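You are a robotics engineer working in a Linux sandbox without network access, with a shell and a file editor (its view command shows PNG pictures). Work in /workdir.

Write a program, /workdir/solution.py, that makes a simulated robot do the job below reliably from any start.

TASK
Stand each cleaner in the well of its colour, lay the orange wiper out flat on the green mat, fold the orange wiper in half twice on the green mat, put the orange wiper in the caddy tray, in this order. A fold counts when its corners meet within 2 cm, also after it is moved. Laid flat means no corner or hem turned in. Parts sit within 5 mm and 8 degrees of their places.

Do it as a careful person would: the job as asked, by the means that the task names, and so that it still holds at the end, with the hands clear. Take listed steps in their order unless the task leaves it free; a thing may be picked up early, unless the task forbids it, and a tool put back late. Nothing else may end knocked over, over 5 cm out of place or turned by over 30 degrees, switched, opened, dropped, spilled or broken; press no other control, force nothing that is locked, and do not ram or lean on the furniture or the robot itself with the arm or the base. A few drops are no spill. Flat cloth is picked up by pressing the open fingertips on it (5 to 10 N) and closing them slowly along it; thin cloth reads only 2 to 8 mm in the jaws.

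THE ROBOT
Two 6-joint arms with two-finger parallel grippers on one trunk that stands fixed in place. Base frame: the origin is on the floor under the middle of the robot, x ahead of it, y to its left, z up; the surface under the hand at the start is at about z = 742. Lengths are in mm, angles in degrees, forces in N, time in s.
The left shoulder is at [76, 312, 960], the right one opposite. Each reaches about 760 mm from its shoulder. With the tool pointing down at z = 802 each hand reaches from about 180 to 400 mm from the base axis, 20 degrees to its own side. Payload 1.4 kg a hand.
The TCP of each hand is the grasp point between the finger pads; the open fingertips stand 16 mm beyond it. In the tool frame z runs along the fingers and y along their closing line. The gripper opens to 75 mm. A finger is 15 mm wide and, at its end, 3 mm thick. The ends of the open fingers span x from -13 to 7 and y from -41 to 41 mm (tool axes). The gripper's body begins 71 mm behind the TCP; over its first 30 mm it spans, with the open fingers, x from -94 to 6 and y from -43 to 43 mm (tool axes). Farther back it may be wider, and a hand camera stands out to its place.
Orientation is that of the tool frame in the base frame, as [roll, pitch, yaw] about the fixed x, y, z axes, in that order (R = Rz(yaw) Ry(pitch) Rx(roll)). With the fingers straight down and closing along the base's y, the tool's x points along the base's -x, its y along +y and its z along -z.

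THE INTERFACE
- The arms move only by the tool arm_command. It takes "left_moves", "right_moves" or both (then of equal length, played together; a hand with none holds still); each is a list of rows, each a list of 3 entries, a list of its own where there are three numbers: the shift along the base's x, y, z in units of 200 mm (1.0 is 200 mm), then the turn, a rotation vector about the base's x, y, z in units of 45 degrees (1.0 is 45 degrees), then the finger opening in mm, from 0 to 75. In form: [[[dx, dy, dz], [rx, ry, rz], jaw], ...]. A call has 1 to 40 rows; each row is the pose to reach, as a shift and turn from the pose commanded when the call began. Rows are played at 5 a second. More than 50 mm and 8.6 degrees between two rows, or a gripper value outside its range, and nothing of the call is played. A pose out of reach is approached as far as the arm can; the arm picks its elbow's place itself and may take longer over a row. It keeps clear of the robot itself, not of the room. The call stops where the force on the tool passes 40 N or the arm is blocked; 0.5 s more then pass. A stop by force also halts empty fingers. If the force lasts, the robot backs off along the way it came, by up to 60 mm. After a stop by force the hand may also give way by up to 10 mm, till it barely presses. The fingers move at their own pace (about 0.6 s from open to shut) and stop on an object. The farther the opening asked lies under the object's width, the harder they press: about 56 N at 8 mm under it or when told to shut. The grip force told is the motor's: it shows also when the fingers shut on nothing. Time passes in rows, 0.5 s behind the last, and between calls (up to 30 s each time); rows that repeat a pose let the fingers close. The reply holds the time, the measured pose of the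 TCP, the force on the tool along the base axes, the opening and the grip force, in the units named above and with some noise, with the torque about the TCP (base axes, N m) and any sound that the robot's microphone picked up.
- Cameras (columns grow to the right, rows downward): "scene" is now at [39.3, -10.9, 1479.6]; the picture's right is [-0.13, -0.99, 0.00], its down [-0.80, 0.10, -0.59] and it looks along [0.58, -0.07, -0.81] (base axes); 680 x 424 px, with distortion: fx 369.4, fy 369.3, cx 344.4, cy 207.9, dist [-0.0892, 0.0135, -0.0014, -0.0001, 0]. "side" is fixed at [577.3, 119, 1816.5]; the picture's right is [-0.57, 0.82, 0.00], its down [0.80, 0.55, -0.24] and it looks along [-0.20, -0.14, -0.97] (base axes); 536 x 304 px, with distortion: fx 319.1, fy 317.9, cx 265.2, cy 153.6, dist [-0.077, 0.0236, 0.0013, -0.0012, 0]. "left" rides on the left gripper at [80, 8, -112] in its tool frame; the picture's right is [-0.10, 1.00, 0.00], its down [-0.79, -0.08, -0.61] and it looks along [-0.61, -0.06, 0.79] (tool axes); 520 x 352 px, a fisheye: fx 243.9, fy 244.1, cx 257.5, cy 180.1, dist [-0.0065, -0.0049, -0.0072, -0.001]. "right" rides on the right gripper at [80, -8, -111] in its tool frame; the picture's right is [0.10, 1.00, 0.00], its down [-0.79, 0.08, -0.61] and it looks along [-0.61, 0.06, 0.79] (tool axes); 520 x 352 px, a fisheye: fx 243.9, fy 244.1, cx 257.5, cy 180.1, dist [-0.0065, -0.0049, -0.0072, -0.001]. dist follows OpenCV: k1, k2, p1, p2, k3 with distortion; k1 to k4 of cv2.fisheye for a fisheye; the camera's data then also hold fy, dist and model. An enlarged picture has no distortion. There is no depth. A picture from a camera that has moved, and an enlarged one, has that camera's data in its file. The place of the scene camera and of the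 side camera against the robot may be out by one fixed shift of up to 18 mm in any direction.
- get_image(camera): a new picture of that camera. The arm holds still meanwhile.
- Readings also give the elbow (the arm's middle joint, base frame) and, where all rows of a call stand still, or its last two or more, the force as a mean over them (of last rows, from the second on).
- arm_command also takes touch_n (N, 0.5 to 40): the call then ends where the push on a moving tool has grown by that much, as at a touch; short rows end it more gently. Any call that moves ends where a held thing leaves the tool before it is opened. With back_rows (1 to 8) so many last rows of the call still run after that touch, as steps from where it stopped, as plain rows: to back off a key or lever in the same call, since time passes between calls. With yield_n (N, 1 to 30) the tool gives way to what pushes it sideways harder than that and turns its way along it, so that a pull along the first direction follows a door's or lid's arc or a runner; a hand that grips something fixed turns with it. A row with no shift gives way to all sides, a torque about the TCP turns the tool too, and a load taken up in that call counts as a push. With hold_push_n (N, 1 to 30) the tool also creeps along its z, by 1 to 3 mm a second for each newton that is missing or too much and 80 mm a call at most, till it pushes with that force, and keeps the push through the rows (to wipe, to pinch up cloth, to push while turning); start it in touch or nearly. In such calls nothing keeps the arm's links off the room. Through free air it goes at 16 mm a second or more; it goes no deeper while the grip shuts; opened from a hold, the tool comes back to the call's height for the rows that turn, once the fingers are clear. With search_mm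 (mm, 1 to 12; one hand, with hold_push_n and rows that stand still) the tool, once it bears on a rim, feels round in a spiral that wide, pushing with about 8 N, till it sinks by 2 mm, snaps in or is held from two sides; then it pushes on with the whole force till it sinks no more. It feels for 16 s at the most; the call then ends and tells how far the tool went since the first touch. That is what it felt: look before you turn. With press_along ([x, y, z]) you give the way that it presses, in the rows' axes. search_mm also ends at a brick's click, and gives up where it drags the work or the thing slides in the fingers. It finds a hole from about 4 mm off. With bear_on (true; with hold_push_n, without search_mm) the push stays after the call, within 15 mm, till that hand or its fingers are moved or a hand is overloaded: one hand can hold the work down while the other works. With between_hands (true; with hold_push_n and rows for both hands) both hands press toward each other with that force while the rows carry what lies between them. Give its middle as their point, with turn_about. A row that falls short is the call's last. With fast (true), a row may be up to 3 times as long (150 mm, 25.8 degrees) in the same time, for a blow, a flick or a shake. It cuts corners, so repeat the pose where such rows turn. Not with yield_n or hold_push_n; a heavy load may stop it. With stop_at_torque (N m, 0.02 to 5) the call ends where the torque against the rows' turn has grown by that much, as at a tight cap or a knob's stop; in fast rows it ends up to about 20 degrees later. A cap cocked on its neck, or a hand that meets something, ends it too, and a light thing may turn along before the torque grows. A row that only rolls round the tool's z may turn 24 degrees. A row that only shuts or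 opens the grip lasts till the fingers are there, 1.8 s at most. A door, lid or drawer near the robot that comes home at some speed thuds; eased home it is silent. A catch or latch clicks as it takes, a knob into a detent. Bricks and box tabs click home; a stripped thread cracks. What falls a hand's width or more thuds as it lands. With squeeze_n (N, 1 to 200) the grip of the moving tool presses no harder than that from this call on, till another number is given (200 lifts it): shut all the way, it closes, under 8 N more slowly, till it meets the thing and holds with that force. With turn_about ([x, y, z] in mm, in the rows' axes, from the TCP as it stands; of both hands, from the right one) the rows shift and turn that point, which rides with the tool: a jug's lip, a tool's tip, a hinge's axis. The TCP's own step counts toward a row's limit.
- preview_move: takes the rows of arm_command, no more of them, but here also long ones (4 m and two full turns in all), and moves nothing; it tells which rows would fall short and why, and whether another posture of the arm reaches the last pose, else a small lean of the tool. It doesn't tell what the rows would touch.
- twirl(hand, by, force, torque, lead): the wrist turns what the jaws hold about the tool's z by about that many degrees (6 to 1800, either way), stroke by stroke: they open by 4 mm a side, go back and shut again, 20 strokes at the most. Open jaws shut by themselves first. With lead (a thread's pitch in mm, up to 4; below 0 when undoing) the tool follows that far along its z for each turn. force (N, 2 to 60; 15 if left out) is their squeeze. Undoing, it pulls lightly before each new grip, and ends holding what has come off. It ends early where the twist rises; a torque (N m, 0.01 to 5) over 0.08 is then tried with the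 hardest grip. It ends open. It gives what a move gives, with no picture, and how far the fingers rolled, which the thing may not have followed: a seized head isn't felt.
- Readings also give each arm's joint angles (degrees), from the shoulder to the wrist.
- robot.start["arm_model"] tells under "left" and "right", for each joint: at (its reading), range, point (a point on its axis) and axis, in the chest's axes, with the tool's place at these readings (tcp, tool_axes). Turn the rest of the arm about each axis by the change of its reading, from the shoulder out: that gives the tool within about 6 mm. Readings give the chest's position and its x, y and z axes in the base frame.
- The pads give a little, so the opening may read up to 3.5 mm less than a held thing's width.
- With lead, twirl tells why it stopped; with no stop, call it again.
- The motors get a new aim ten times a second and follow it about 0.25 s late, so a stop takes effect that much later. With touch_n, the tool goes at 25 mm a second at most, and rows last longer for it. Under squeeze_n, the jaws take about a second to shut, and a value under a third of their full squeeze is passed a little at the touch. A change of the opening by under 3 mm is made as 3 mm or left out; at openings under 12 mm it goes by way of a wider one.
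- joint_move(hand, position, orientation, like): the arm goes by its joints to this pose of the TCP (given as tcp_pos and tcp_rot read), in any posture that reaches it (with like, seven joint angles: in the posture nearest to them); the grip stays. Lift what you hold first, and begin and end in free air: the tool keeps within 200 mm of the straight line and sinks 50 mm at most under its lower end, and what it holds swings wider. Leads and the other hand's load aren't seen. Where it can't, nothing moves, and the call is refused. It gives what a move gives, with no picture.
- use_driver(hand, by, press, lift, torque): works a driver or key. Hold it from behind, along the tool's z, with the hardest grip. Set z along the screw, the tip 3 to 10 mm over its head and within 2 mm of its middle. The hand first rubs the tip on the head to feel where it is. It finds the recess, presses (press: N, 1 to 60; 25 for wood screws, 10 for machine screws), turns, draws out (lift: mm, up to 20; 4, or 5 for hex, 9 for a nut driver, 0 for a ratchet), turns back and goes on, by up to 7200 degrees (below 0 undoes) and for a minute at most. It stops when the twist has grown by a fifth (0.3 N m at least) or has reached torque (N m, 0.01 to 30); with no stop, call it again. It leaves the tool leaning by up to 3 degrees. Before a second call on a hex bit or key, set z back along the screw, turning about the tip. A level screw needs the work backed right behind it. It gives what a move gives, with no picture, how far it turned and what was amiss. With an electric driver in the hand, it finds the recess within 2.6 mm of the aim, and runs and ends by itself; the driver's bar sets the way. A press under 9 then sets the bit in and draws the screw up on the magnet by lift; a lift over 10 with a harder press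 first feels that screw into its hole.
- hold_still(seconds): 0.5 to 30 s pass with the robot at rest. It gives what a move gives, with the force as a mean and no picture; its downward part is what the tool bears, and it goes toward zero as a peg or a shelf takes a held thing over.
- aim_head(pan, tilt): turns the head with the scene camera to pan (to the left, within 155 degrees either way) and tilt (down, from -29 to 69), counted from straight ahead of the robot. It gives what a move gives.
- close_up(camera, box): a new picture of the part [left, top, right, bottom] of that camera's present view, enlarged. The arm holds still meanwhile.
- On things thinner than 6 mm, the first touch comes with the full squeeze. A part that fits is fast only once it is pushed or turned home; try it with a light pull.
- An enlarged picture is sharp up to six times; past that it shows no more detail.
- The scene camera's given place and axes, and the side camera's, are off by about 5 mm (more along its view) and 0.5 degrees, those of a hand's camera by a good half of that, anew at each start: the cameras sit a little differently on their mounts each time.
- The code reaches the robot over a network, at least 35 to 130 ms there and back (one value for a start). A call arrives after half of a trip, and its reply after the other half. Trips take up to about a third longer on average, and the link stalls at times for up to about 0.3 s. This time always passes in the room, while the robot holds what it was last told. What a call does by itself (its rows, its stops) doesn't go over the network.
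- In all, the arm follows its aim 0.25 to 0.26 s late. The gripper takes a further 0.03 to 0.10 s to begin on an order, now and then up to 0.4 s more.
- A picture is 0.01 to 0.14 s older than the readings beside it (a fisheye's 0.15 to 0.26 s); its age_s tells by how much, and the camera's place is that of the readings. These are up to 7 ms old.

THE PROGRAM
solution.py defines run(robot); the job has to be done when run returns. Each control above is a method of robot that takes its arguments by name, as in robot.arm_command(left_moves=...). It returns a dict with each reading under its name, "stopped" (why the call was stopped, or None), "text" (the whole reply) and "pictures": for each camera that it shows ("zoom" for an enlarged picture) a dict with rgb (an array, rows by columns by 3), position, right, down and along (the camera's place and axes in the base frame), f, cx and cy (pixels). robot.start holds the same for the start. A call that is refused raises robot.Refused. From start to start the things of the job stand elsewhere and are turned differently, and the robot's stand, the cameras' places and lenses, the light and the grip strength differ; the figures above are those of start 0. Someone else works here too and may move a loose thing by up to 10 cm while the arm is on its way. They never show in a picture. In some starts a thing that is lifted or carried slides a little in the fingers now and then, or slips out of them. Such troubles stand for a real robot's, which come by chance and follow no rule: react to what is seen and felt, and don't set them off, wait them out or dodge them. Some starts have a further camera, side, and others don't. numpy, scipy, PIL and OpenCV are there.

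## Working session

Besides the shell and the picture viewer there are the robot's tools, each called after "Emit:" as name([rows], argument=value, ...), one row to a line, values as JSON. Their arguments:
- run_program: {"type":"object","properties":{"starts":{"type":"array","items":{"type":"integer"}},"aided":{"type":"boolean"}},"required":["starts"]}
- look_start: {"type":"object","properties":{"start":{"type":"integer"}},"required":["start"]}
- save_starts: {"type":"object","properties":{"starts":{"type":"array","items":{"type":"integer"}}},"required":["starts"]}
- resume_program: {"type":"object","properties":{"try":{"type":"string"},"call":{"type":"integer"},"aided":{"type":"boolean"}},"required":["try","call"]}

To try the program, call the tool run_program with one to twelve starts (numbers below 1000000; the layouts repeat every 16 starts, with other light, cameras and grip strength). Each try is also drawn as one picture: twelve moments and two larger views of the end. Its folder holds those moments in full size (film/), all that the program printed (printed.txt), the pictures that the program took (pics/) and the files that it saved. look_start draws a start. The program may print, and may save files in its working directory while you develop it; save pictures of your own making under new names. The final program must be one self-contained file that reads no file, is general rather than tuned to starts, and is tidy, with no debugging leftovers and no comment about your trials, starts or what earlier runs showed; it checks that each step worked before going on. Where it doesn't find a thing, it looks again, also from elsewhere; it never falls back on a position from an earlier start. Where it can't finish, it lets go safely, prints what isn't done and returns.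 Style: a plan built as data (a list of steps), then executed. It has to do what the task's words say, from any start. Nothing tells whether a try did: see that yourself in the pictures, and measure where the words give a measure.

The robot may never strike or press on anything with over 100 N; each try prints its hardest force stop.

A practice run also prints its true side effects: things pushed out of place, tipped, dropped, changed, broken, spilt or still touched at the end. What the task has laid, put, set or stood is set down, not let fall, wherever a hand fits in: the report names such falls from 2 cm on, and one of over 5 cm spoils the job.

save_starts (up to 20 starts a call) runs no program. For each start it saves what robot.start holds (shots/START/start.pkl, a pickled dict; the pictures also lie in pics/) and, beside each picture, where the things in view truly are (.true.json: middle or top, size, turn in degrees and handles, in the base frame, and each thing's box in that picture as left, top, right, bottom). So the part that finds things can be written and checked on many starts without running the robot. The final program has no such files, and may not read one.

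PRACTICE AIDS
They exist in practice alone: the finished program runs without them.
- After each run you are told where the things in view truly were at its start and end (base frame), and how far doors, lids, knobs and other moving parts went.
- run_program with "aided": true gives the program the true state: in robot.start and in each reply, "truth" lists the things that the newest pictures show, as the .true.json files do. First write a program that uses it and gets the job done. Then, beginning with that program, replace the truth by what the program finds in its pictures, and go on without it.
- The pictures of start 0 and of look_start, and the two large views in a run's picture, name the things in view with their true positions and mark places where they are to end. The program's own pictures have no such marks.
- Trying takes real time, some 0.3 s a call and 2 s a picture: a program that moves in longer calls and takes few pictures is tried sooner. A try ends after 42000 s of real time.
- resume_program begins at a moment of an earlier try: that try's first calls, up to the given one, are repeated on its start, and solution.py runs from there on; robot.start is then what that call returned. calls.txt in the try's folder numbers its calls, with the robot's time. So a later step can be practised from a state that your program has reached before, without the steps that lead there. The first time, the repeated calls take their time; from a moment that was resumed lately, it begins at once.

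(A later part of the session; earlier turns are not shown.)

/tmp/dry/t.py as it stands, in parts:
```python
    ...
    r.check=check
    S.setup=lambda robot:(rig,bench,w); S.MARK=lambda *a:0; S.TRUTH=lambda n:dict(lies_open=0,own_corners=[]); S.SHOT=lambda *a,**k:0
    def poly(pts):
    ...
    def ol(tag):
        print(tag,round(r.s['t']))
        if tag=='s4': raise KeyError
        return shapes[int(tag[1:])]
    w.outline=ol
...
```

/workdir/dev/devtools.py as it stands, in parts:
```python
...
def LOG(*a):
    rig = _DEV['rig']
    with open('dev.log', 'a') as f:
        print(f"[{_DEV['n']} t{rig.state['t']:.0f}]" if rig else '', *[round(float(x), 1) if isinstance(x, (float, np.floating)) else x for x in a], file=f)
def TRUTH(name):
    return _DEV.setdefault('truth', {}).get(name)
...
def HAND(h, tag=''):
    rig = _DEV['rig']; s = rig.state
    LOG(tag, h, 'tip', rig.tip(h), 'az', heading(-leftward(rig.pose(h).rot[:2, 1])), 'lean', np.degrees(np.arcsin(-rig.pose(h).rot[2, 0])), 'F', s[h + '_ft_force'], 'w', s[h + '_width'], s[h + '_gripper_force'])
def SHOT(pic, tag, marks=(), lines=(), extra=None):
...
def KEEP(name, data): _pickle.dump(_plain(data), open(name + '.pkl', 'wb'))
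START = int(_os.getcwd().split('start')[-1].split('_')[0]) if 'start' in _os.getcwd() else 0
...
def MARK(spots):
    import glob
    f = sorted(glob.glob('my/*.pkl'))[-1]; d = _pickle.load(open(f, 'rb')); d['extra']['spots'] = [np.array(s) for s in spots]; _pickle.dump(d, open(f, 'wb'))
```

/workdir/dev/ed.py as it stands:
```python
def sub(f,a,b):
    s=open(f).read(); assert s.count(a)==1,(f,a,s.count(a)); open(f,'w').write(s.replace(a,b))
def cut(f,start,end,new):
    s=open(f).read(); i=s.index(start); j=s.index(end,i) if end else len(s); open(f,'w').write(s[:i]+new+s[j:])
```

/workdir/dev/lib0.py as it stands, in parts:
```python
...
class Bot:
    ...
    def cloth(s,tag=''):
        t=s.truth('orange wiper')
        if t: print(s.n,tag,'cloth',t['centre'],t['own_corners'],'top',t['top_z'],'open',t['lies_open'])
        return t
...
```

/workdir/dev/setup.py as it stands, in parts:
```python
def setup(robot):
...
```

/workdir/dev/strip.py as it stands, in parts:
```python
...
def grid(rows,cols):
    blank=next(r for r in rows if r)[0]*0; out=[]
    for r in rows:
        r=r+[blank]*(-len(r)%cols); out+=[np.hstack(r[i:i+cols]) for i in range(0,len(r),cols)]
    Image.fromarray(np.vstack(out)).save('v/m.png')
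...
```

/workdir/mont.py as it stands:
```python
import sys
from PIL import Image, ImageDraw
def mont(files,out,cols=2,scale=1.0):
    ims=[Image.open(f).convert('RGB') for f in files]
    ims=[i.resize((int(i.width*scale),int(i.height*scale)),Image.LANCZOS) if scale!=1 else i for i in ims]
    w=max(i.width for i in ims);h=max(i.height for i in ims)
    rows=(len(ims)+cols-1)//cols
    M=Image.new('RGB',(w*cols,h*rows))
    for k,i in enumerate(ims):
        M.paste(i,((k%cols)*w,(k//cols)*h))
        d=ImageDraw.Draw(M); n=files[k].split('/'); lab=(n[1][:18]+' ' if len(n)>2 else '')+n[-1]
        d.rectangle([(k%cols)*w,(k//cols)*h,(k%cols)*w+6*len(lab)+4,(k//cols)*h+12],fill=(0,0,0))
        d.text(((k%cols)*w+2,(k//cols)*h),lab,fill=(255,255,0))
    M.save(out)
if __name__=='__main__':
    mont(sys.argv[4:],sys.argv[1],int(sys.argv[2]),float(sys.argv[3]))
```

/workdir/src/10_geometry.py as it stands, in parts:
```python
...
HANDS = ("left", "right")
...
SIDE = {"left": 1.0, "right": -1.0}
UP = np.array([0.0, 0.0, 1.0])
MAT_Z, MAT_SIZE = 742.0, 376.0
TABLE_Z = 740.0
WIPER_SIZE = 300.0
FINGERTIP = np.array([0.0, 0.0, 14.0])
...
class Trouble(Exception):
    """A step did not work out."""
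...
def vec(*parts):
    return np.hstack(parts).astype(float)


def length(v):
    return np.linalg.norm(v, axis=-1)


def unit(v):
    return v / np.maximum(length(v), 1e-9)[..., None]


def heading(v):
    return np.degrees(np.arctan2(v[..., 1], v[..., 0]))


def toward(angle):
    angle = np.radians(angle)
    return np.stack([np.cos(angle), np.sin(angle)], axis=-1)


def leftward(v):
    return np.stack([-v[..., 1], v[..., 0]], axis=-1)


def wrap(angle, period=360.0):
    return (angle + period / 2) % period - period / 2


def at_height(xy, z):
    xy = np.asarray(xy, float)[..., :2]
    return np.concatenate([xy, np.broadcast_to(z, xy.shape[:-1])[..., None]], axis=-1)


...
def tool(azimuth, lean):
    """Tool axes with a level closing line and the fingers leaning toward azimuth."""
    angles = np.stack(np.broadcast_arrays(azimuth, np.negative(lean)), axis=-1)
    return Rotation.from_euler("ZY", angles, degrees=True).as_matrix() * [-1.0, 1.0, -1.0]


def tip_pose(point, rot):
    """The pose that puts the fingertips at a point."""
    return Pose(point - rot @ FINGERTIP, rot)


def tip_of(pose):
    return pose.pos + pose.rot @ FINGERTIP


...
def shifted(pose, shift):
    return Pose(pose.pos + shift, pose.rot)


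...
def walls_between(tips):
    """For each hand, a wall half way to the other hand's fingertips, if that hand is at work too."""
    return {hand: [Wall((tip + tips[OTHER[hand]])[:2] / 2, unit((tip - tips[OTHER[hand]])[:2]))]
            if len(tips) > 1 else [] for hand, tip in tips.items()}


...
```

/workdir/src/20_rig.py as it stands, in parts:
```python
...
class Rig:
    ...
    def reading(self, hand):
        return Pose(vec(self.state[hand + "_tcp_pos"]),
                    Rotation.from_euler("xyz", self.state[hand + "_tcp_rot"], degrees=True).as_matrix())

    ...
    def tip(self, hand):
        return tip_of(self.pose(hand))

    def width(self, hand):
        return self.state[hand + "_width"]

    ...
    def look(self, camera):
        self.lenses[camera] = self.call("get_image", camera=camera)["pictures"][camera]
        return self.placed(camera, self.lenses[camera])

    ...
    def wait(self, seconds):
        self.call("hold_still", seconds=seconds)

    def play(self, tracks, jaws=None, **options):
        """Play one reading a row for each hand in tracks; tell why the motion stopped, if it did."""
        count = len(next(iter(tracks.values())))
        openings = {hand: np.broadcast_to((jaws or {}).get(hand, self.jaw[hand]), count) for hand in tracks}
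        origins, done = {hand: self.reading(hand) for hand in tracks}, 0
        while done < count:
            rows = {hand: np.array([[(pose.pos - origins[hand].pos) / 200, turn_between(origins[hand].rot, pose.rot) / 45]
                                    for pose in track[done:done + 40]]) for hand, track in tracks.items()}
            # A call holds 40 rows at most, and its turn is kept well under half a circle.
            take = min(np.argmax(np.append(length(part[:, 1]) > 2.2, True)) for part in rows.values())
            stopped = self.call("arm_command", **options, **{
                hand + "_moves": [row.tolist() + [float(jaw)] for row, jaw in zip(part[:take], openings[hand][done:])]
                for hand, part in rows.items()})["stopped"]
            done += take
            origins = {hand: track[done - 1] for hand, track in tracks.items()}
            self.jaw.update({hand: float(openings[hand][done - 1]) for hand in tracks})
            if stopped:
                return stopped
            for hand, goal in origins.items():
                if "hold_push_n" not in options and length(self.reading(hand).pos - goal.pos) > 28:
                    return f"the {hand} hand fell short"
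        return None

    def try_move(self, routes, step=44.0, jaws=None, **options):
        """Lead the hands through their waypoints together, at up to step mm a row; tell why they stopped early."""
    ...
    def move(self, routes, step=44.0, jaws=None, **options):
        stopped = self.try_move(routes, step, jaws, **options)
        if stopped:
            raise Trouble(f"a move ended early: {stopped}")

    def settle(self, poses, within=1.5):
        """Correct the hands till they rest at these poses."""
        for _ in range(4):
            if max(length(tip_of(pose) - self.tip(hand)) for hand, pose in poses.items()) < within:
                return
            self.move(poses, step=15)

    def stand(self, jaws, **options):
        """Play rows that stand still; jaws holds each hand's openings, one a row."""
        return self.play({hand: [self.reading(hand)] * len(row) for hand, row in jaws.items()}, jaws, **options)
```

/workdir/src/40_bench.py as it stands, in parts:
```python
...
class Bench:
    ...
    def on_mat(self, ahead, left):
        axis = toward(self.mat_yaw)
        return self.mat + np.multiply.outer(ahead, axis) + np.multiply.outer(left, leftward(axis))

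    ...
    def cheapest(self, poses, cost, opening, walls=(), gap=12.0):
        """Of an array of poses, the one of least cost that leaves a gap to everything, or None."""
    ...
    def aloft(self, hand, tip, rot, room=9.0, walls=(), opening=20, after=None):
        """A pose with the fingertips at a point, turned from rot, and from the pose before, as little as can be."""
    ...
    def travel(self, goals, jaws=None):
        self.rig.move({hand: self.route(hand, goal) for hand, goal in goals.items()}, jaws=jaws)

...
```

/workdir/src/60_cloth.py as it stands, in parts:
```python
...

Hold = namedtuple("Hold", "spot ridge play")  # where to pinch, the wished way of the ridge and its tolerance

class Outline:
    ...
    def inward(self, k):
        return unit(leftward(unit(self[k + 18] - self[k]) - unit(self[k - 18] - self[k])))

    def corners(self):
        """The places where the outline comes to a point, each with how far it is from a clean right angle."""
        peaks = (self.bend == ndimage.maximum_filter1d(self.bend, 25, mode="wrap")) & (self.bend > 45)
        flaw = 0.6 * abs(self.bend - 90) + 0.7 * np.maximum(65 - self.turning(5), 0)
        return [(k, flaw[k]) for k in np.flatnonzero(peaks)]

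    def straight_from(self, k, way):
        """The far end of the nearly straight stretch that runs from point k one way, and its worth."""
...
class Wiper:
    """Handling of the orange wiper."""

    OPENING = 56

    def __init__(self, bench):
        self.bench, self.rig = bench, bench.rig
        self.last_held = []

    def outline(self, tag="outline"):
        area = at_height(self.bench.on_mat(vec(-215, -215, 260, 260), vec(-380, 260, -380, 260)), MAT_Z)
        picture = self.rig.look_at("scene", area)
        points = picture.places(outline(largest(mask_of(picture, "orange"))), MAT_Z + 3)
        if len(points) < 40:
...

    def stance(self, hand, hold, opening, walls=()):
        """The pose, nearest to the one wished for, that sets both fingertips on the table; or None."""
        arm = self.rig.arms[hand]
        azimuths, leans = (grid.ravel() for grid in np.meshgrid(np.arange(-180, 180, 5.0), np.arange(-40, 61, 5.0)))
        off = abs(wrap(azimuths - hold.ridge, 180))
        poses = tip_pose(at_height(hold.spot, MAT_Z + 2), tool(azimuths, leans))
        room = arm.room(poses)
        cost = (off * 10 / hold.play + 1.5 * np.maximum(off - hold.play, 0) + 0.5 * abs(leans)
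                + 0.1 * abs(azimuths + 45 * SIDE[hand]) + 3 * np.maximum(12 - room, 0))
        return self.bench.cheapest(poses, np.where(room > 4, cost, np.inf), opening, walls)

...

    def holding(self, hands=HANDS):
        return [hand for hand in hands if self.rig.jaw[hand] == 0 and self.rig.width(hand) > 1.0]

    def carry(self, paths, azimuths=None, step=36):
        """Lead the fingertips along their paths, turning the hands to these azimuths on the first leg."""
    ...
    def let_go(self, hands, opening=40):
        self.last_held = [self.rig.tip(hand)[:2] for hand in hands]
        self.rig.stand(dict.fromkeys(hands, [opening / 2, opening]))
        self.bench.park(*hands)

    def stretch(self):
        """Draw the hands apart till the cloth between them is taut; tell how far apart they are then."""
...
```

View /workdir/v/m.png

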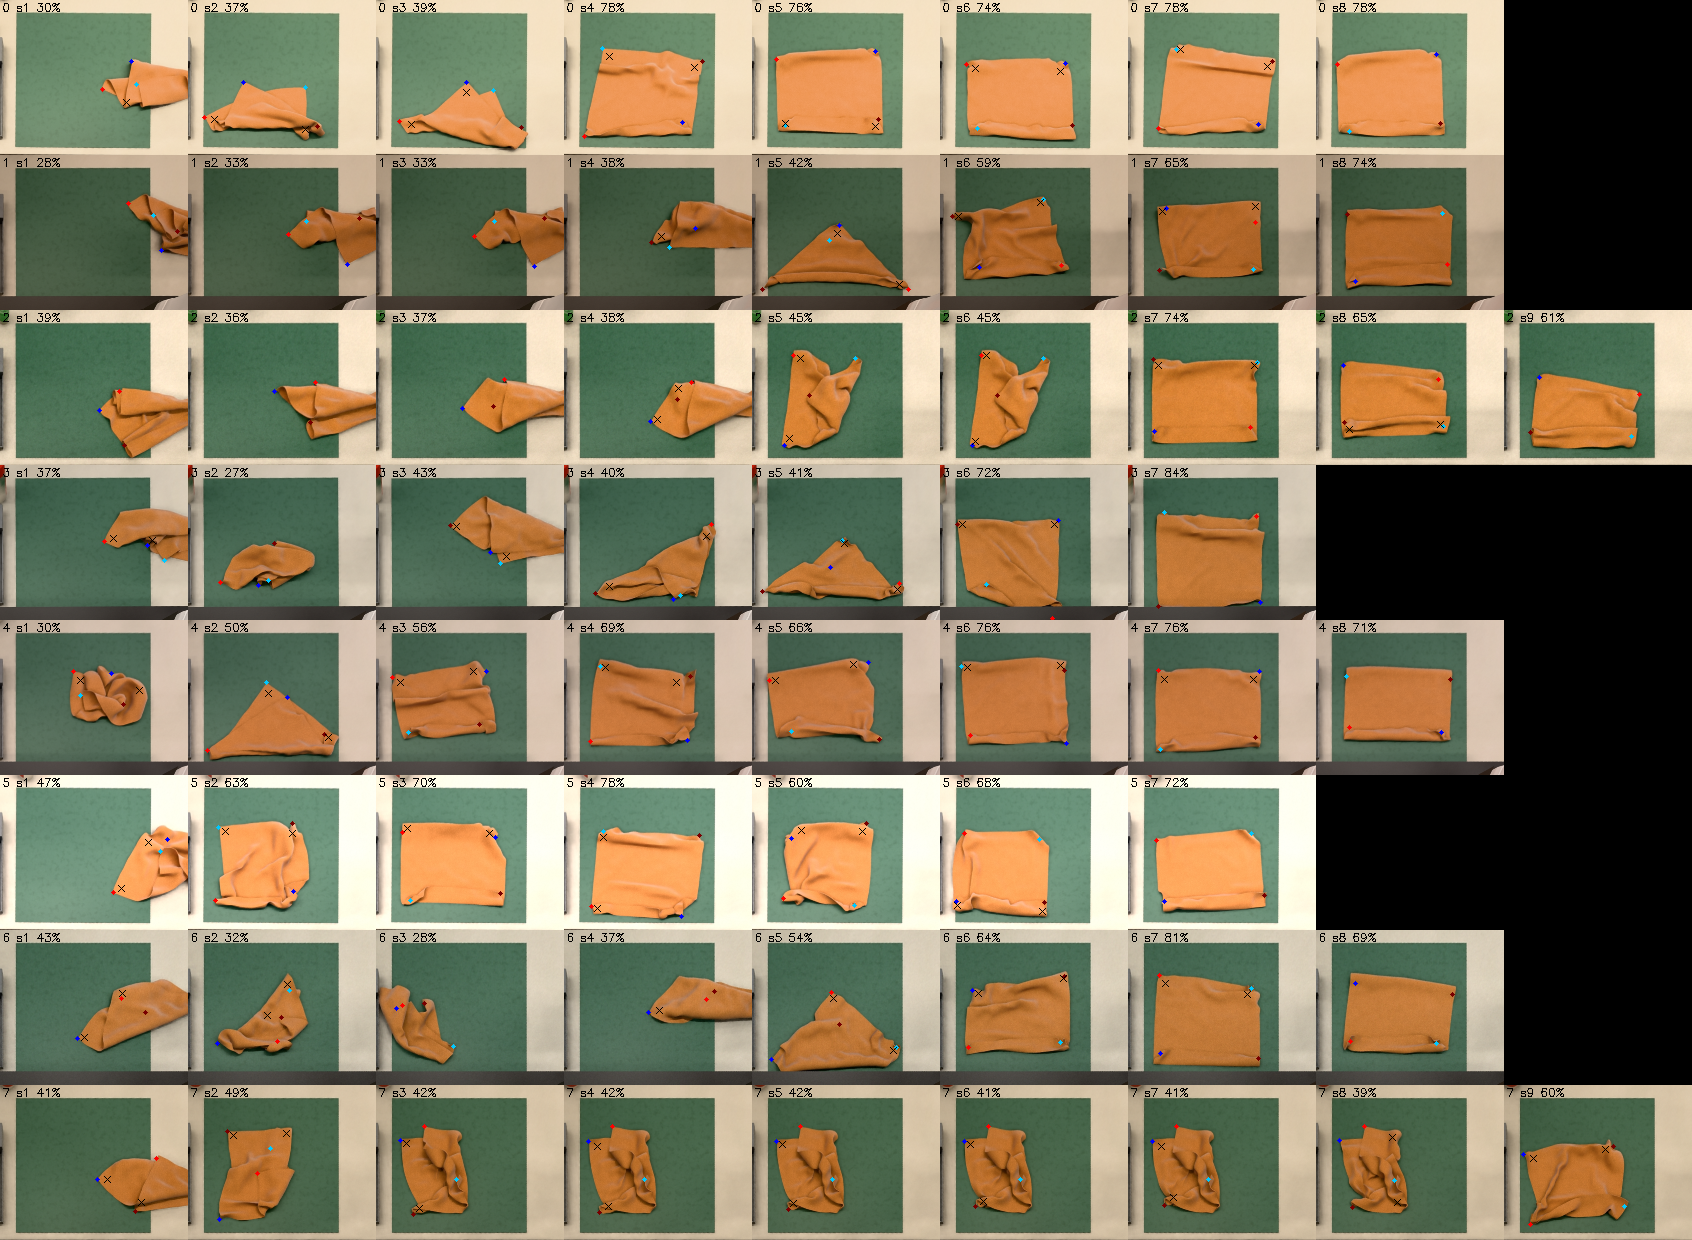

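```bash
cd /workdir && grep -h RESULT runs/012*/dev.log | grep lay | awk '{ if ($(NF-5)+0>0.7 || $(NF-5)+0>70) print }' | cut -d' ' -f4- | head -24; python - <<'E'
import glob,re,ast,numpy as np
D=[]
for f in glob.glob('runs/012*/dev.log'):
    for l in open(f):
        m=re.search(r'corners (\[\[.*\]\])',l)
        if m:
            c=np.array(ast.literal_eval(m[1]),float); D.append([np.linalg.norm(c[i]-c[(i+1)%4]) for i in range(4)]+[np.linalg.norm(c[0]-c[2]),np.linalg.norm(c[1]-c[3])])
print(np.sort(np.array(D),axis=0)[-6:].round())
E
python mont.py v/m.png 4 0.62 $(ls runs/012_start0/my/*.jpg | tail -8) $(ls runs/012_start4/my/*.jpg | tail -4)
```

```text
lay from 0.34 phi 90 inset 26 h 32 op 50 gap 207.2 -> share 0.73 open 0.8 z [13, 1, 1, 2]
lay from 0.73 phi 90 inset 26 h 20 op 50 gap 229.6 -> share 0.72 open 0.8 z [0, 1, 2, 1]
lay from 0.69 phi 45 inset 26 h 20 op 25 gap 250.8 -> share 0.73 open 0.8 z [17, 13, 0, 0]
lay from 0.73 phi 90 inset 26 h 32 op 25 gap 233.9 -> share 0.73 open 0.8 z [0, 1, 7, 10]
lay from 0.27 phi 45 inset 26 h 20 op 50 gap 208.1 -> share 0.73 open 0.8 z [13, 4, 0, 0]
lay from 0.73 phi 45 inset 26 h 10 op 50 gap 213.7 -> share 0.75 open 0.8 z [0, 1, 5, 0]
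lay from 0.75 phi 45 inset 26 h 10 op 50 gap 258.9 -> share 0.73 open 0.8 z [1, 22, 0, 2]
lay from 0.67 phi 90 inset 26 h 32 op 25 gap 179.1 -> share 0.73 open 0.8 z [2, 10, 1, 1]
lay from 0.73 phi 45 inset 26 h 32 op 50 gap 234.1 -> share 0.74 open 0.8 z [0, 24, 2, 0]
lay from 0.74 phi 90 inset 16 h 32 op 50 gap 239.8 -> share 0.74 open 0.8 z [2, 11, 0, 1]
lay from 0.67 phi 45 inset 16 h 20 op 50 gap 256.3 -> share 0.79 open 0.8 z [18, 14, 18, 4]
lay from 0.61 phi 45 inset 26 h 10 op 25 gap 210.6 -> share 0.72 open 0.8 z [2, 10, 0, 1]
lay from 0.72 phi 90 inset 16 h 10 op 50 gap 233.8 -> share 0.71 open 0.8 z [0, 3, 2, 3]
lay from 0.68 phi 90 inset 16 h 10 op 25 gap 202.8 -> share 0.7 open 0.8 z [2, 8, 0, 6]
lay from 0.6 phi 90 inset 16 h 32 op 50 gap 242.8 -> share 0.75 open 0.8 z [10, 3, 2, 18]
lay from 0.56 phi 90 inset 26 h 20 op 50 gap 192.7 -> share 0.72 open 0.8 z [0, 1, 23, 7]
lay from 0.58 phi 90 inset 16 h 32 op 25 gap 259.6 -> share 0.71 open 0.8 z [0, 0, 42, 1]
lay from 0.71 phi 45 inset 16 h 20 op 25 gap 237.3 -> share 0.75 open 0.8 z [4, 1, 11, 7]
lay from 0.45 phi 90 inset 16 h 32 op 25 gap 233.7 -> share 0.83 open 0.9 z [32, 2, 0, 1]
lay from 0.83 phi 90 inset 16 h 10 op 50 gap 234.9 -> share 0.75 open 0.8 z [0, 0, 12, 13]
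lay from 0.75 phi 45 inset 26 h 20 op 50 gap 234.0 -> share 0.75 open 0.8 z [2, 1, 0, 0]
lay from 0.75 phi 90 inset 16 h 32 op 50 gap 229.5 -> share 0.73 open 0.8 z [2, 10, 2, 1]
[[279. 275. 281. 279. 374. 362.]
 [281. 276. 281. 280. 374. 363.]
 [281. 279. 286. 281. 379. 366.]
 [282. 281. 287. 286. 380. 374.]
 [282. 283. 289. 290. 389. 376.]
 [282. 284. 292. 292. 404. 383.]]
```

View /workdir/v/m.png

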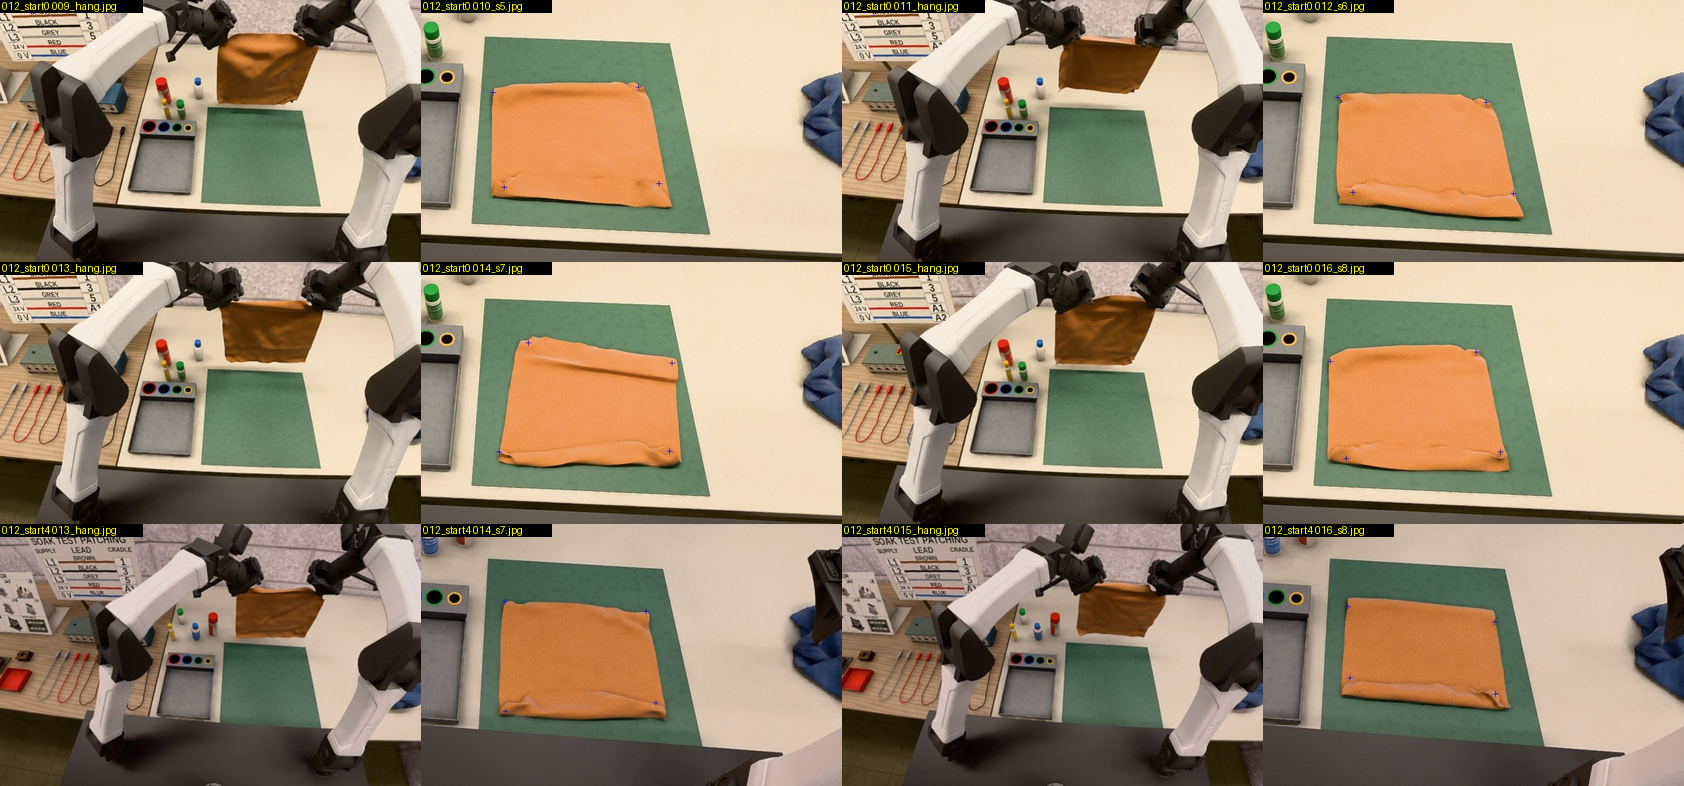

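```bash
cd /workdir && python dev/strip.py 012 1:9 0.36 8 9 11 14; grep -E "^\[(6[5-9]|7[0-7]) " runs/012_start7/dev.log | cut -c1-190; grep errors runs/012_start7/dev.log; grep -h "shut" runs/012*/dev.log | awk '{gsub(/[][]/," "); print $4,$8,$10,$12}' | sort -k2 -n | awk 'NR%12==1' | tr '\n' ';'
```

```text
[66 t146] stretch 13.6 gap 151.8
[68 t147]  left tip [ 593.4  -16.8 1081.7] az -73.2 lean 41.2 F [-3.0, 2.1, -2.3] w 1.9 36.1
[68 t147]  right tip [ 594.  -164.8 1081.5] az 83.7 lean 29.6 F [-5.5, 0.4, -3.6] w 3.8 16.3
[69 t151] laid left tip [274.9 -17.8 755.2] az -78.8 lean 28.9 F [1.6, -1.4, 1.3] w 1.9 36.0
[69 t151] laid right tip [ 280.9 -161.7  755.1] az 91.4 lean 25.7 F [-1.8, -5.8, 20.3] w 3.5 16.1
[71 t157] TROUBLE a move ended early: the right hand fell short
[71 t157]  left tip [306.4 474.6 933.8] az -2.2 lean 1.1 F [-2.5, -1.0, -1.0] w 49.7 0.1
[71 t157]  right tip [ 286.4 -478.8  929.1] az 1.3 lean 1.6 F [-2.4, 1.9, -0.2] w 50.2 0.1
[74 t159] s3 corners [[514, -50, 744], [474, 15, 755], [270, -21, 760], [366, -140, 773]] top 801.0 open 0.42 area 0.39
[74 t159] RESULT trouble -> share 0.39 open 0.4 z [1, 12, 17, 30]
[74 t159] PAIR score 129.5 flaw 3.9 worth 215.5 free 280 len 207.1 bend 83.5 100.0 line 11.3
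[77 t166]   stop: stopped in row 2 (right hand): the force on the tool passed its limit at 43 N (the readings are from after the stop); the commanded pose is now the me
[77 t166]   text: stops so far: 1, the hardest at 43 N
[77 t166] TROUBLE a move ended early: stopped in row 2 (right hand): the force on the tool passed its limit at 43 N (the readings are from after the stop); the commanded pose is now the meas
[77 t166]  left tip [466.8  -1.1 747.2] az -49.9 lean 4.8 F [-3.6, 2.4, 0.8] w 55.9 0.0
[77 t166]  right tip [283.7 -38.5 754.7] az 60.0 lean 29.9 F [-2.6, -3.1, 15.9] w 56.2 0.0
[15 t19] left 6 errors [-0.9  1.2 -1.5  1.5  0.8 -0.9  1.2 -1.5  0.5 -0.2  1.8 -1.2 -2.1 -0.8 -0.9  0.5  0.1] 0.9
[29 t39] right 6 errors [-0.2  0.8  2.   5.9  1.4  0.6  4.1 -1.4  0.1 -0.5  0.6 -0.9 -0.2 -0.2 -0.8  0.3 -0.2] 1.8
right 737.5 10.4 -0.4;left 740.4 -150.9 15.0;right 742.5 110.9 -0.9;left 743.2 -44.8 9.9;right 743.6 49.6 -0.8;right 744.5 99.9 -0.6;left 745.2 -115.6 42.9;left 745.8 -59.8 20.5;right 746.3 -35.4 -31.8;right 746.7 54.8 35.7;right 747.1 -35.1 -15.9;right 747.9 99.6 9.8;right 748.9 -35.6 -5.3;right 750.1 59.8 15.3;
```

View /workdir/v/m.png

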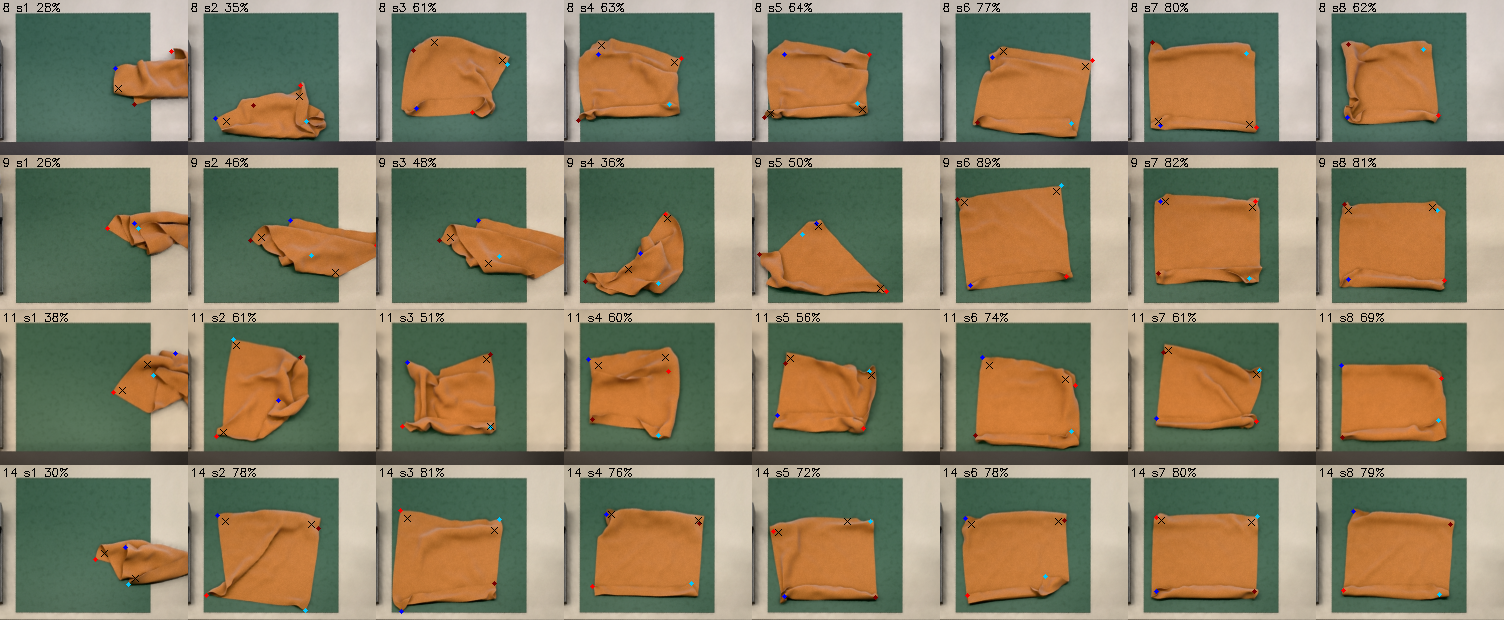

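```bash
cd /workdir
python - <<'E'
import sys; sys.path.insert(0,'dev')
from ed import *
f='src/60_cloth.py'
sub(f,'''Hold = namedtuple("Hold", "spot ridge play")  # where to pinch, the wished way of the ridge and its tolerance''',
'''# A pinch: its spot, the wished heading of the closing line and its tolerance, and the opening. With sweep 0 the
# fingers meet at the spot; with 1 the finger that the heading points to stays there and the other comes to it.
Hold = namedtuple("Hold", "spot across play opening sweep", defaults=(56, 0))
Stance = namedtuple("Stance", "pose opening shift")''')
cut(f,'    def stance(','    def holding(','''    def stance(self, hand, hold, walls=()):
        """The way, nearest to the one wished for, to set both fingertips on the table; or None."""
        azimuths, leans = (grid.ravel() for grid in np.meshgrid(np.arange(-180, 180, 5.0), np.arange(-40, 61, 5.0)))
        off = wrap(azimuths + 90 - hold.across, 180)
        centres = hold.spot - hold.sweep * hold.opening / 2 * toward(hold.across + off)
        poses = tip_pose(at_height(centres, MAT_Z + 2), tool(azimuths, leans))
        room = self.rig.arms[hand].room(poses)
        cost = (abs(off) * 10 / hold.play + 1.5 * np.maximum(abs(off) - hold.play, 0) + 0.5 * abs(leans)
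                + 0.1 * abs(azimuths + 45 * SIDE[hand]) + 3 * np.maximum(12 - room, 0))
        pose = self.bench.cheapest(poses, np.where(room > 4, cost, np.inf), hold.opening, walls)
        return pose and Stance(pose, hold.opening, at_height(hold.spot - tip_of(pose)[:2], 0))

    def stances(self, holds):
        walls = walls_between({hand: hold.spot for hand, hold in holds.items()})
        found = {hand: self.stance(hand, hold, walls[hand]) for hand, hold in holds.items()}
        return found if all(found.values()) else None

    def pinch(self, stances):
        """Press the open fingertips on the cloth, shut them and lift a little; tell which hands have cloth."""
        rig = self.rig
        self.bench.travel({hand: shifted(stance.pose, 26 * UP) for hand, stance in stances.items()},
                          {hand: stance.opening for hand, stance in stances.items()})
        rig.settle({hand: shifted(stance.pose, 13 * UP) for hand, stance in stances.items()}, within=2.5)
        rig.stand({hand: [stance.opening] * 8 for hand, stance in stances.items()}, hold_push_n=6, press_along=[0, 0, -1])
        for hand in stances: HAND(hand, f'down {tip_of(stances[hand].pose)}')
        self.floor = {hand: rig.tip(hand)[2] for hand in stances}
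        for _ in range(3):
            jaws = {hand: rig.width(hand) * vec(np.linspace(1, 0, 8), 0, 0) for hand in stances}
            tracks = {hand: [shifted(rig.reading(hand), stance.shift * (jaws[hand][0] - jaw) / stance.opening)
                             for jaw in jaws[hand]] for hand, stance in stances.items()}
            if not rig.play(tracks, jaws, hold_push_n=6, press_along=[0, 0, -1]):
                break
        for hand in stances: HAND(hand, 'shut')
        rig.try_move({hand: shifted(rig.pose(hand), 30 * UP) for hand in stances}, step=15)
        for hand in stances: HAND(hand, 'up')
        return self.holding(stances)

''')
sub(f,'''    OPENING = 56

''','')
sub(f,'''    def corners(self):''','''    def vertex(self, k):
        """Where the two hems that end near point k meet, and the ways in which they leave it."""
        (a, onward), (b, backward) = [self.line(k + way * np.arange(6, 28)) for way in (1, -1)]
        meet = a + onward * ((b - a) @ leftward(backward)) / (onward @ leftward(backward) or 1e-9)
        return (meet if length(meet - self[k]) < 8 else self[k]), onward, backward

    def line(self, indices):
        points = self[indices]
        way = np.linalg.svd(points - points.mean(axis=0))[2][0]
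        return points.mean(axis=0), way * np.sign(way @ (points[-1] - points[0]))

    def corners(self):''')
sub('src/10_geometry.py','WIPER_SIZE = 300.0','WIPER_SIZE = 292.0')
sub('src/20_rig.py','length(self.reading(hand).pos - goal.pos) > 28','length(self.reading(hand).pos - goal.pos) > 38')
E
cat > dev/expG.py <<'E'

def P3(bench, x, y, z): return at_height(bench.on_mat(x, y), MAT_Z + z)
def TC(bench): return np.array(TRUTH('orange wiper')['own_corners']) - vec(TRUTH('green mat')['top'])

def drag(w, shape):
    rig, bench = w.rig, w.bench; X = 365 - bench.mat[0]; b = shape.points; c = shape.middle
    free = np.min([length(b - p) for p in w.last_held], axis=0) if w.last_held else length(b - c) - .5 * np.maximum(b[:, 0] - c[0], 0)
    k = np.argmax(free + .3 * np.clip(shape.bend, 0, 90) - 2 * np.maximum(215 - b[:, 0], 0))
    st = w.stances({'right': Hold(b[k] + shape.inward(k) * 20, heading(shape.inward(k)), 60)})
    if not st: raise Trouble('no stance')
    MARK([b[k]]); left = c[1] < bench.mat[1] - 110
    if w.pinch(st):
        path = [(-320, 420), (-210, 370), (160, 40), (172, 18)] if left else [(170, 410), (60, 360), (-305, 40), (-320, 18)]
        w.carry({'right': [at_height(rig.tip('right'), 950), P3(bench, X, *path[0])]})
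        w.carry({'right': [P3(bench, X, *p) for p in path[1:]]})
    w.let_go(['right'])

def corner_hold(shape, k, other, G):
    c, u, v = shape.vertex(k)
    if abs(v @ unit(other - c)) > abs(u @ unit(other - c)): u, v = v, u
    d = unit(u + v)
    return {0: Hold(c + 14 * d, heading(d), 30, 56, 0), 1: Hold(c + 22 * d, heading(d) + 90, 12, 46, 0), 2: Hold(c + 34 * u + 8 * v, heading(u), 12, 50, 1),
            3: Hold(c + 11 * u + 24 * v, heading(v), 12, 46, 1), 4: Hold(c + 30 * d, heading(d), 12, 46, 1)}[G]

def pairs(w, shape, G):
    found = []
    for k, flaw in shape.corners():
        free = min([280] + [length(shape[k] - p) for p in w.last_held])
        for way in (1, -1):
            end, worth = shape.straight_from(k, way)
            free2 = min([280] + [length(shape[end] - p) for p in w.last_held]); skew = abs(wrap(heading(shape[end] - shape[k]) - 90, 180))
            found.append((0.3 * worth + 0.2 * free + 0.12 * free2 - flaw - 0.15 * skew, k, end, flaw, worth, free))
    for score, k, end, flaw, worth, free in sorted(found, reverse=True):
        if score < 60: break
        along = unit(shape[end] - shape[k]); holds = []
        for j, o in ((k, end), (end, k)):
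            if shape.bend[j] > 45: holds.append(corner_hold(shape, j, shape[o], G))
            else: holds.append(Hold(shape[j] + 8 * shape.inward(j) - (25 if shape.bend[j] < -10 else 0) * along, heading(along) + 90, 45))
        if length(holds[0].spot - holds[1].spot) < 95: continue
        holds.sort(key=lambda h: -h.spot[1])
        for order in (holds, holds[::-1]):
            line = heading(order[0].spot - order[1].spot)
            st = abs(wrap(line - 90)) < 85 and w.stances(dict(zip(HANDS, order)))
            if st:
                LOG('PAIR score', score, 'flaw', flaw, 'worth', worth, 'free', free, 'len', length(shape[end] - shape[k]), 'bend', shape.bend[k], shape.bend[end], 'line', line)
                MARK([h.spot for h in holds]); return st

def lay(w, st, G, R, flip, watch):
    rig, bench = w.rig, w.bench; X = lambda x: x - bench.mat[0]; c0 = TC(bench)
    ids = [np.argmin(length(c0[:, :2] + bench.mat - (tip_of(st[h].pose) + st[h].shift)[:2])) for h in HANDS]
    body = np.sign(c0[:, 0].mean() + bench.mat[0] - np.mean([st[h].pose.pos[0] for h in HANDS]))
    held = w.pinch(st)
    if len(held) < 2:
        LOG('MISS', held); rig.move({h: shifted(rig.pose(h), -12 * UP) for h in HANDS}); w.let_go(HANDS); w.last_held = []; return
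    def both(lst, az=None, step=36):
        w.carry({h: [P3(bench, x, y + SIDE[h] * gap / 2, z) for x, y, gap, z in lst] for h in HANDS}, az, step)
    gap = length(rig.tip('left') - rig.tip('right')); turned = wrap(90 - heading(rig.tip('left') - rig.tip('right')))
    now = {h: heading(-leftward(rig.pose(h).rot[:2, 1])) + turned for h in HANDS}
    way = -1 if G == 0 else (body if flip else -body)
    az = {'left': -85, 'right': 85 if now['right'] > -10 else -85}
    if G in (1, 2): az = {h: np.clip(now[h], -100, 70) for h in HANDS} if G == 2 or not flip else {h: -now[h] if abs(now[h]) < 60 else now[h] for h in HANDS}
    w.carry({h: [at_height(rig.tip(h), MAT_Z + 120)] for h in HANDS})
    top = np.hypot(285, max(265 - gap, 0)) + 20
    both([(X(430), max(125 - gap / 2, 0), gap - 8, top)], az)
    gap = w.stretch() - 3; y = max(125 - gap / 2, 0); depth = np.hypot(280, max(265 - gap, 0)); ws = [rig.width(h) for h in HANDS]
    start = min(215, X(600)) if way < 0 else max(-200, X(215)); end = 140 if way > 0 else -140 if gap > 220 else max(-140, X(262))
    both([(start, y, gap, depth + 10)], step=25); rig.wait(.8); SHOT(rig.look('scene'), 'hang'); LOG('hang', rig.tip('left') - vec(bench.mat, 742), TC(bench).round().tolist())
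    h = {1: 24, 2: 12, 3: 12}[R]
    path = [(start + 55 * way, y, gap, depth - 15), (end - 35 * way, y, gap, h + 16), (end, y, gap, h)]
    if watch:
        for p in [path[0]] + list(np.linspace(path[0], path[1], 6)[1:]) + [path[2]]:
            both([p], step=24); SHOT(rig.look('right'), 'watch'); LOG('watch', rig.tip('left') - vec(bench.mat, 742), TC(bench).round().tolist())
    else: both(path, step=26)
    c1 = TC(bench); tips = [rig.tip(h) - vec(bench.mat, 742) for h in HANDS]
    if R == 2 and G:
        rig.stand(dict.fromkeys(HANDS, vec([0] * 7, np.linspace(0, 50, 8), 50)), hold_push_n=4, press_along=[0, 0, -1])
        rig.move({h: shifted(rig.pose(h), 30 * UP) for h in HANDS}, step=15); w.let_go(HANDS, 50)
    elif R == 3 and G:
        rig.try_move({h: shifted(rig.pose(h), vec(way * 18, SIDE[h] * 20, 0)) for h in HANDS}, step=8, jaws=dict.fromkeys(HANDS, 16)); w.let_go(HANDS, 16)
    else: w.let_go(HANDS, 45)
    return dict(ids=ids, way=way, gap=gap, ws=ws, tips=tips, c1=c1, c0=c0)

def run2(robot):
    rig, bench, w = setup(robot); rng = np.random.default_rng(START + 50); last = None; trials = []; watched = False
    for step in range(16):
        shape = w.outline(f's{step}' + (f' G{last["G"]}R{last["R"]}F{last["flip"]}' if last and last['G'] else ''))
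        if last: last.update(c2=TC(bench), open=TRUTH('orange wiper')['lies_open'], step=step); trials.append(last); KEEP('trials', trials); last = None
        if rig.state['t'] > 370: break
        G = rng.choice([1, 2, 3, 3, 4, 4]) if shape.share > .66 else 0; R = rng.choice([1, 2, 3]) if G else 1; flip = rng.choice([0, 1])
        try:
            st = step and pairs(w, shape, G)
            if st:
                watch = G and not watched and START % 3 == 0; watched = watched or watch
                last = lay(w, st, G, R, flip, watch)
                if last: last.update(G=G, R=R, flip=flip, share=shape.share)
            else: drag(w, shape)
        except Trouble as e:
            LOG('TROUBLE', e); HAND('left'); HAND('right')
            held = w.holding()
            if held: rig.try_move({h: bench.aloft(h, at_height(rig.tip(h), 790), rig.pose(h).rot) for h in held})
            w.let_go(HANDS); w.last_held = []
E
./build.sh dev/devtools.py dev/setup.py dev/expG.py; cd /tmp/dry && sed -i "s/S.TRUTH=lambda n:dict(lies_open=0,own_corners=\[\])/S.TRUTH=lambda n:dict(lies_open=0,own_corners=[[400,0,743]]*4,top=[400,0,742])/; s/if tag=='s4': raise KeyError/tag=tag.split()[0]\n        if tag=='s9': raise KeyError/; s/return shapes\[int(tag\[1:\])\]/return shapes[min(int(tag[1:]),3)]/" t.py && python t.py | grep -v "^s" | awk 'NR%3==0' | head -30; grep -E "TROU|Error" dev.log
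```

```text
    left [ 533. -120.  762.] room 36.5 clear -5.4
    left [ 531. -112.  775.] room 30.4 clear -6.8
    left [ 536. -106.  756.] room -0.0 clear 41.3
    left [ 536. -106.  771.] room -2.6 clear 45.3
    left [ 523. -112.  766.] room 26.3 clear -6.6
    left [ 541. -112.  758.] room 26.6 clear -5.1
    left [ 536. -106.  756.] room -0.0 clear 41.3
    left [ 536. -106.  781.] room -5.7 clear 45.9
    left [ 529. -112.  764.] room 26.8 clear -7.5
    left [ 521. -120.  767.] room 21.5 clear 2.5
    left [ 537. -120.  760.] room 23.0 clear -5.5
    right [ 560. -385.  753.] room -11.0 clear 183.6
    right [ 559. -385.  775.] room 1.7 clear 185.7
    left [ 204. -102.  754.] room 44.6 clear 2.1
    right [ 204. -360.  754.] room 21.3 clear 2.2
    left [ 202. -100.  754.] room 44.5 clear -0.1
    left [ 202. -100.  767.] room 44.5 clear -0.1
    left [ 220. -111.  766.] room 38.5 clear 5.0
    left [ 220. -111.  801.] room 32.7 clear 7.3
    right [ 211. -388.  770.] room 40.9 clear 5.9
    right [ 211. -388.  757.] room 43.5 clear 5.9
    right [ 211. -388.  757.] room 43.5 clear 5.9
    right [ 211. -388.  757.] room 43.5 clear 5.9
    left [202. -91. 754.] room 33.4 clear 3.0
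    right [ 202. -399.  754.] room 28.6 clear -0.4
    right [ 202. -399.  754.] room 28.6 clear -0.4
    left [202. -91. 791.] room 27.5 clear 7.1
    right [ 211. -388.  770.] room 40.9 clear 5.9
    right [ 211. -388.  757.] room 43.5 clear 5.9
    right [ 211. -388.  757.] room 43.5 clear 5.9
```

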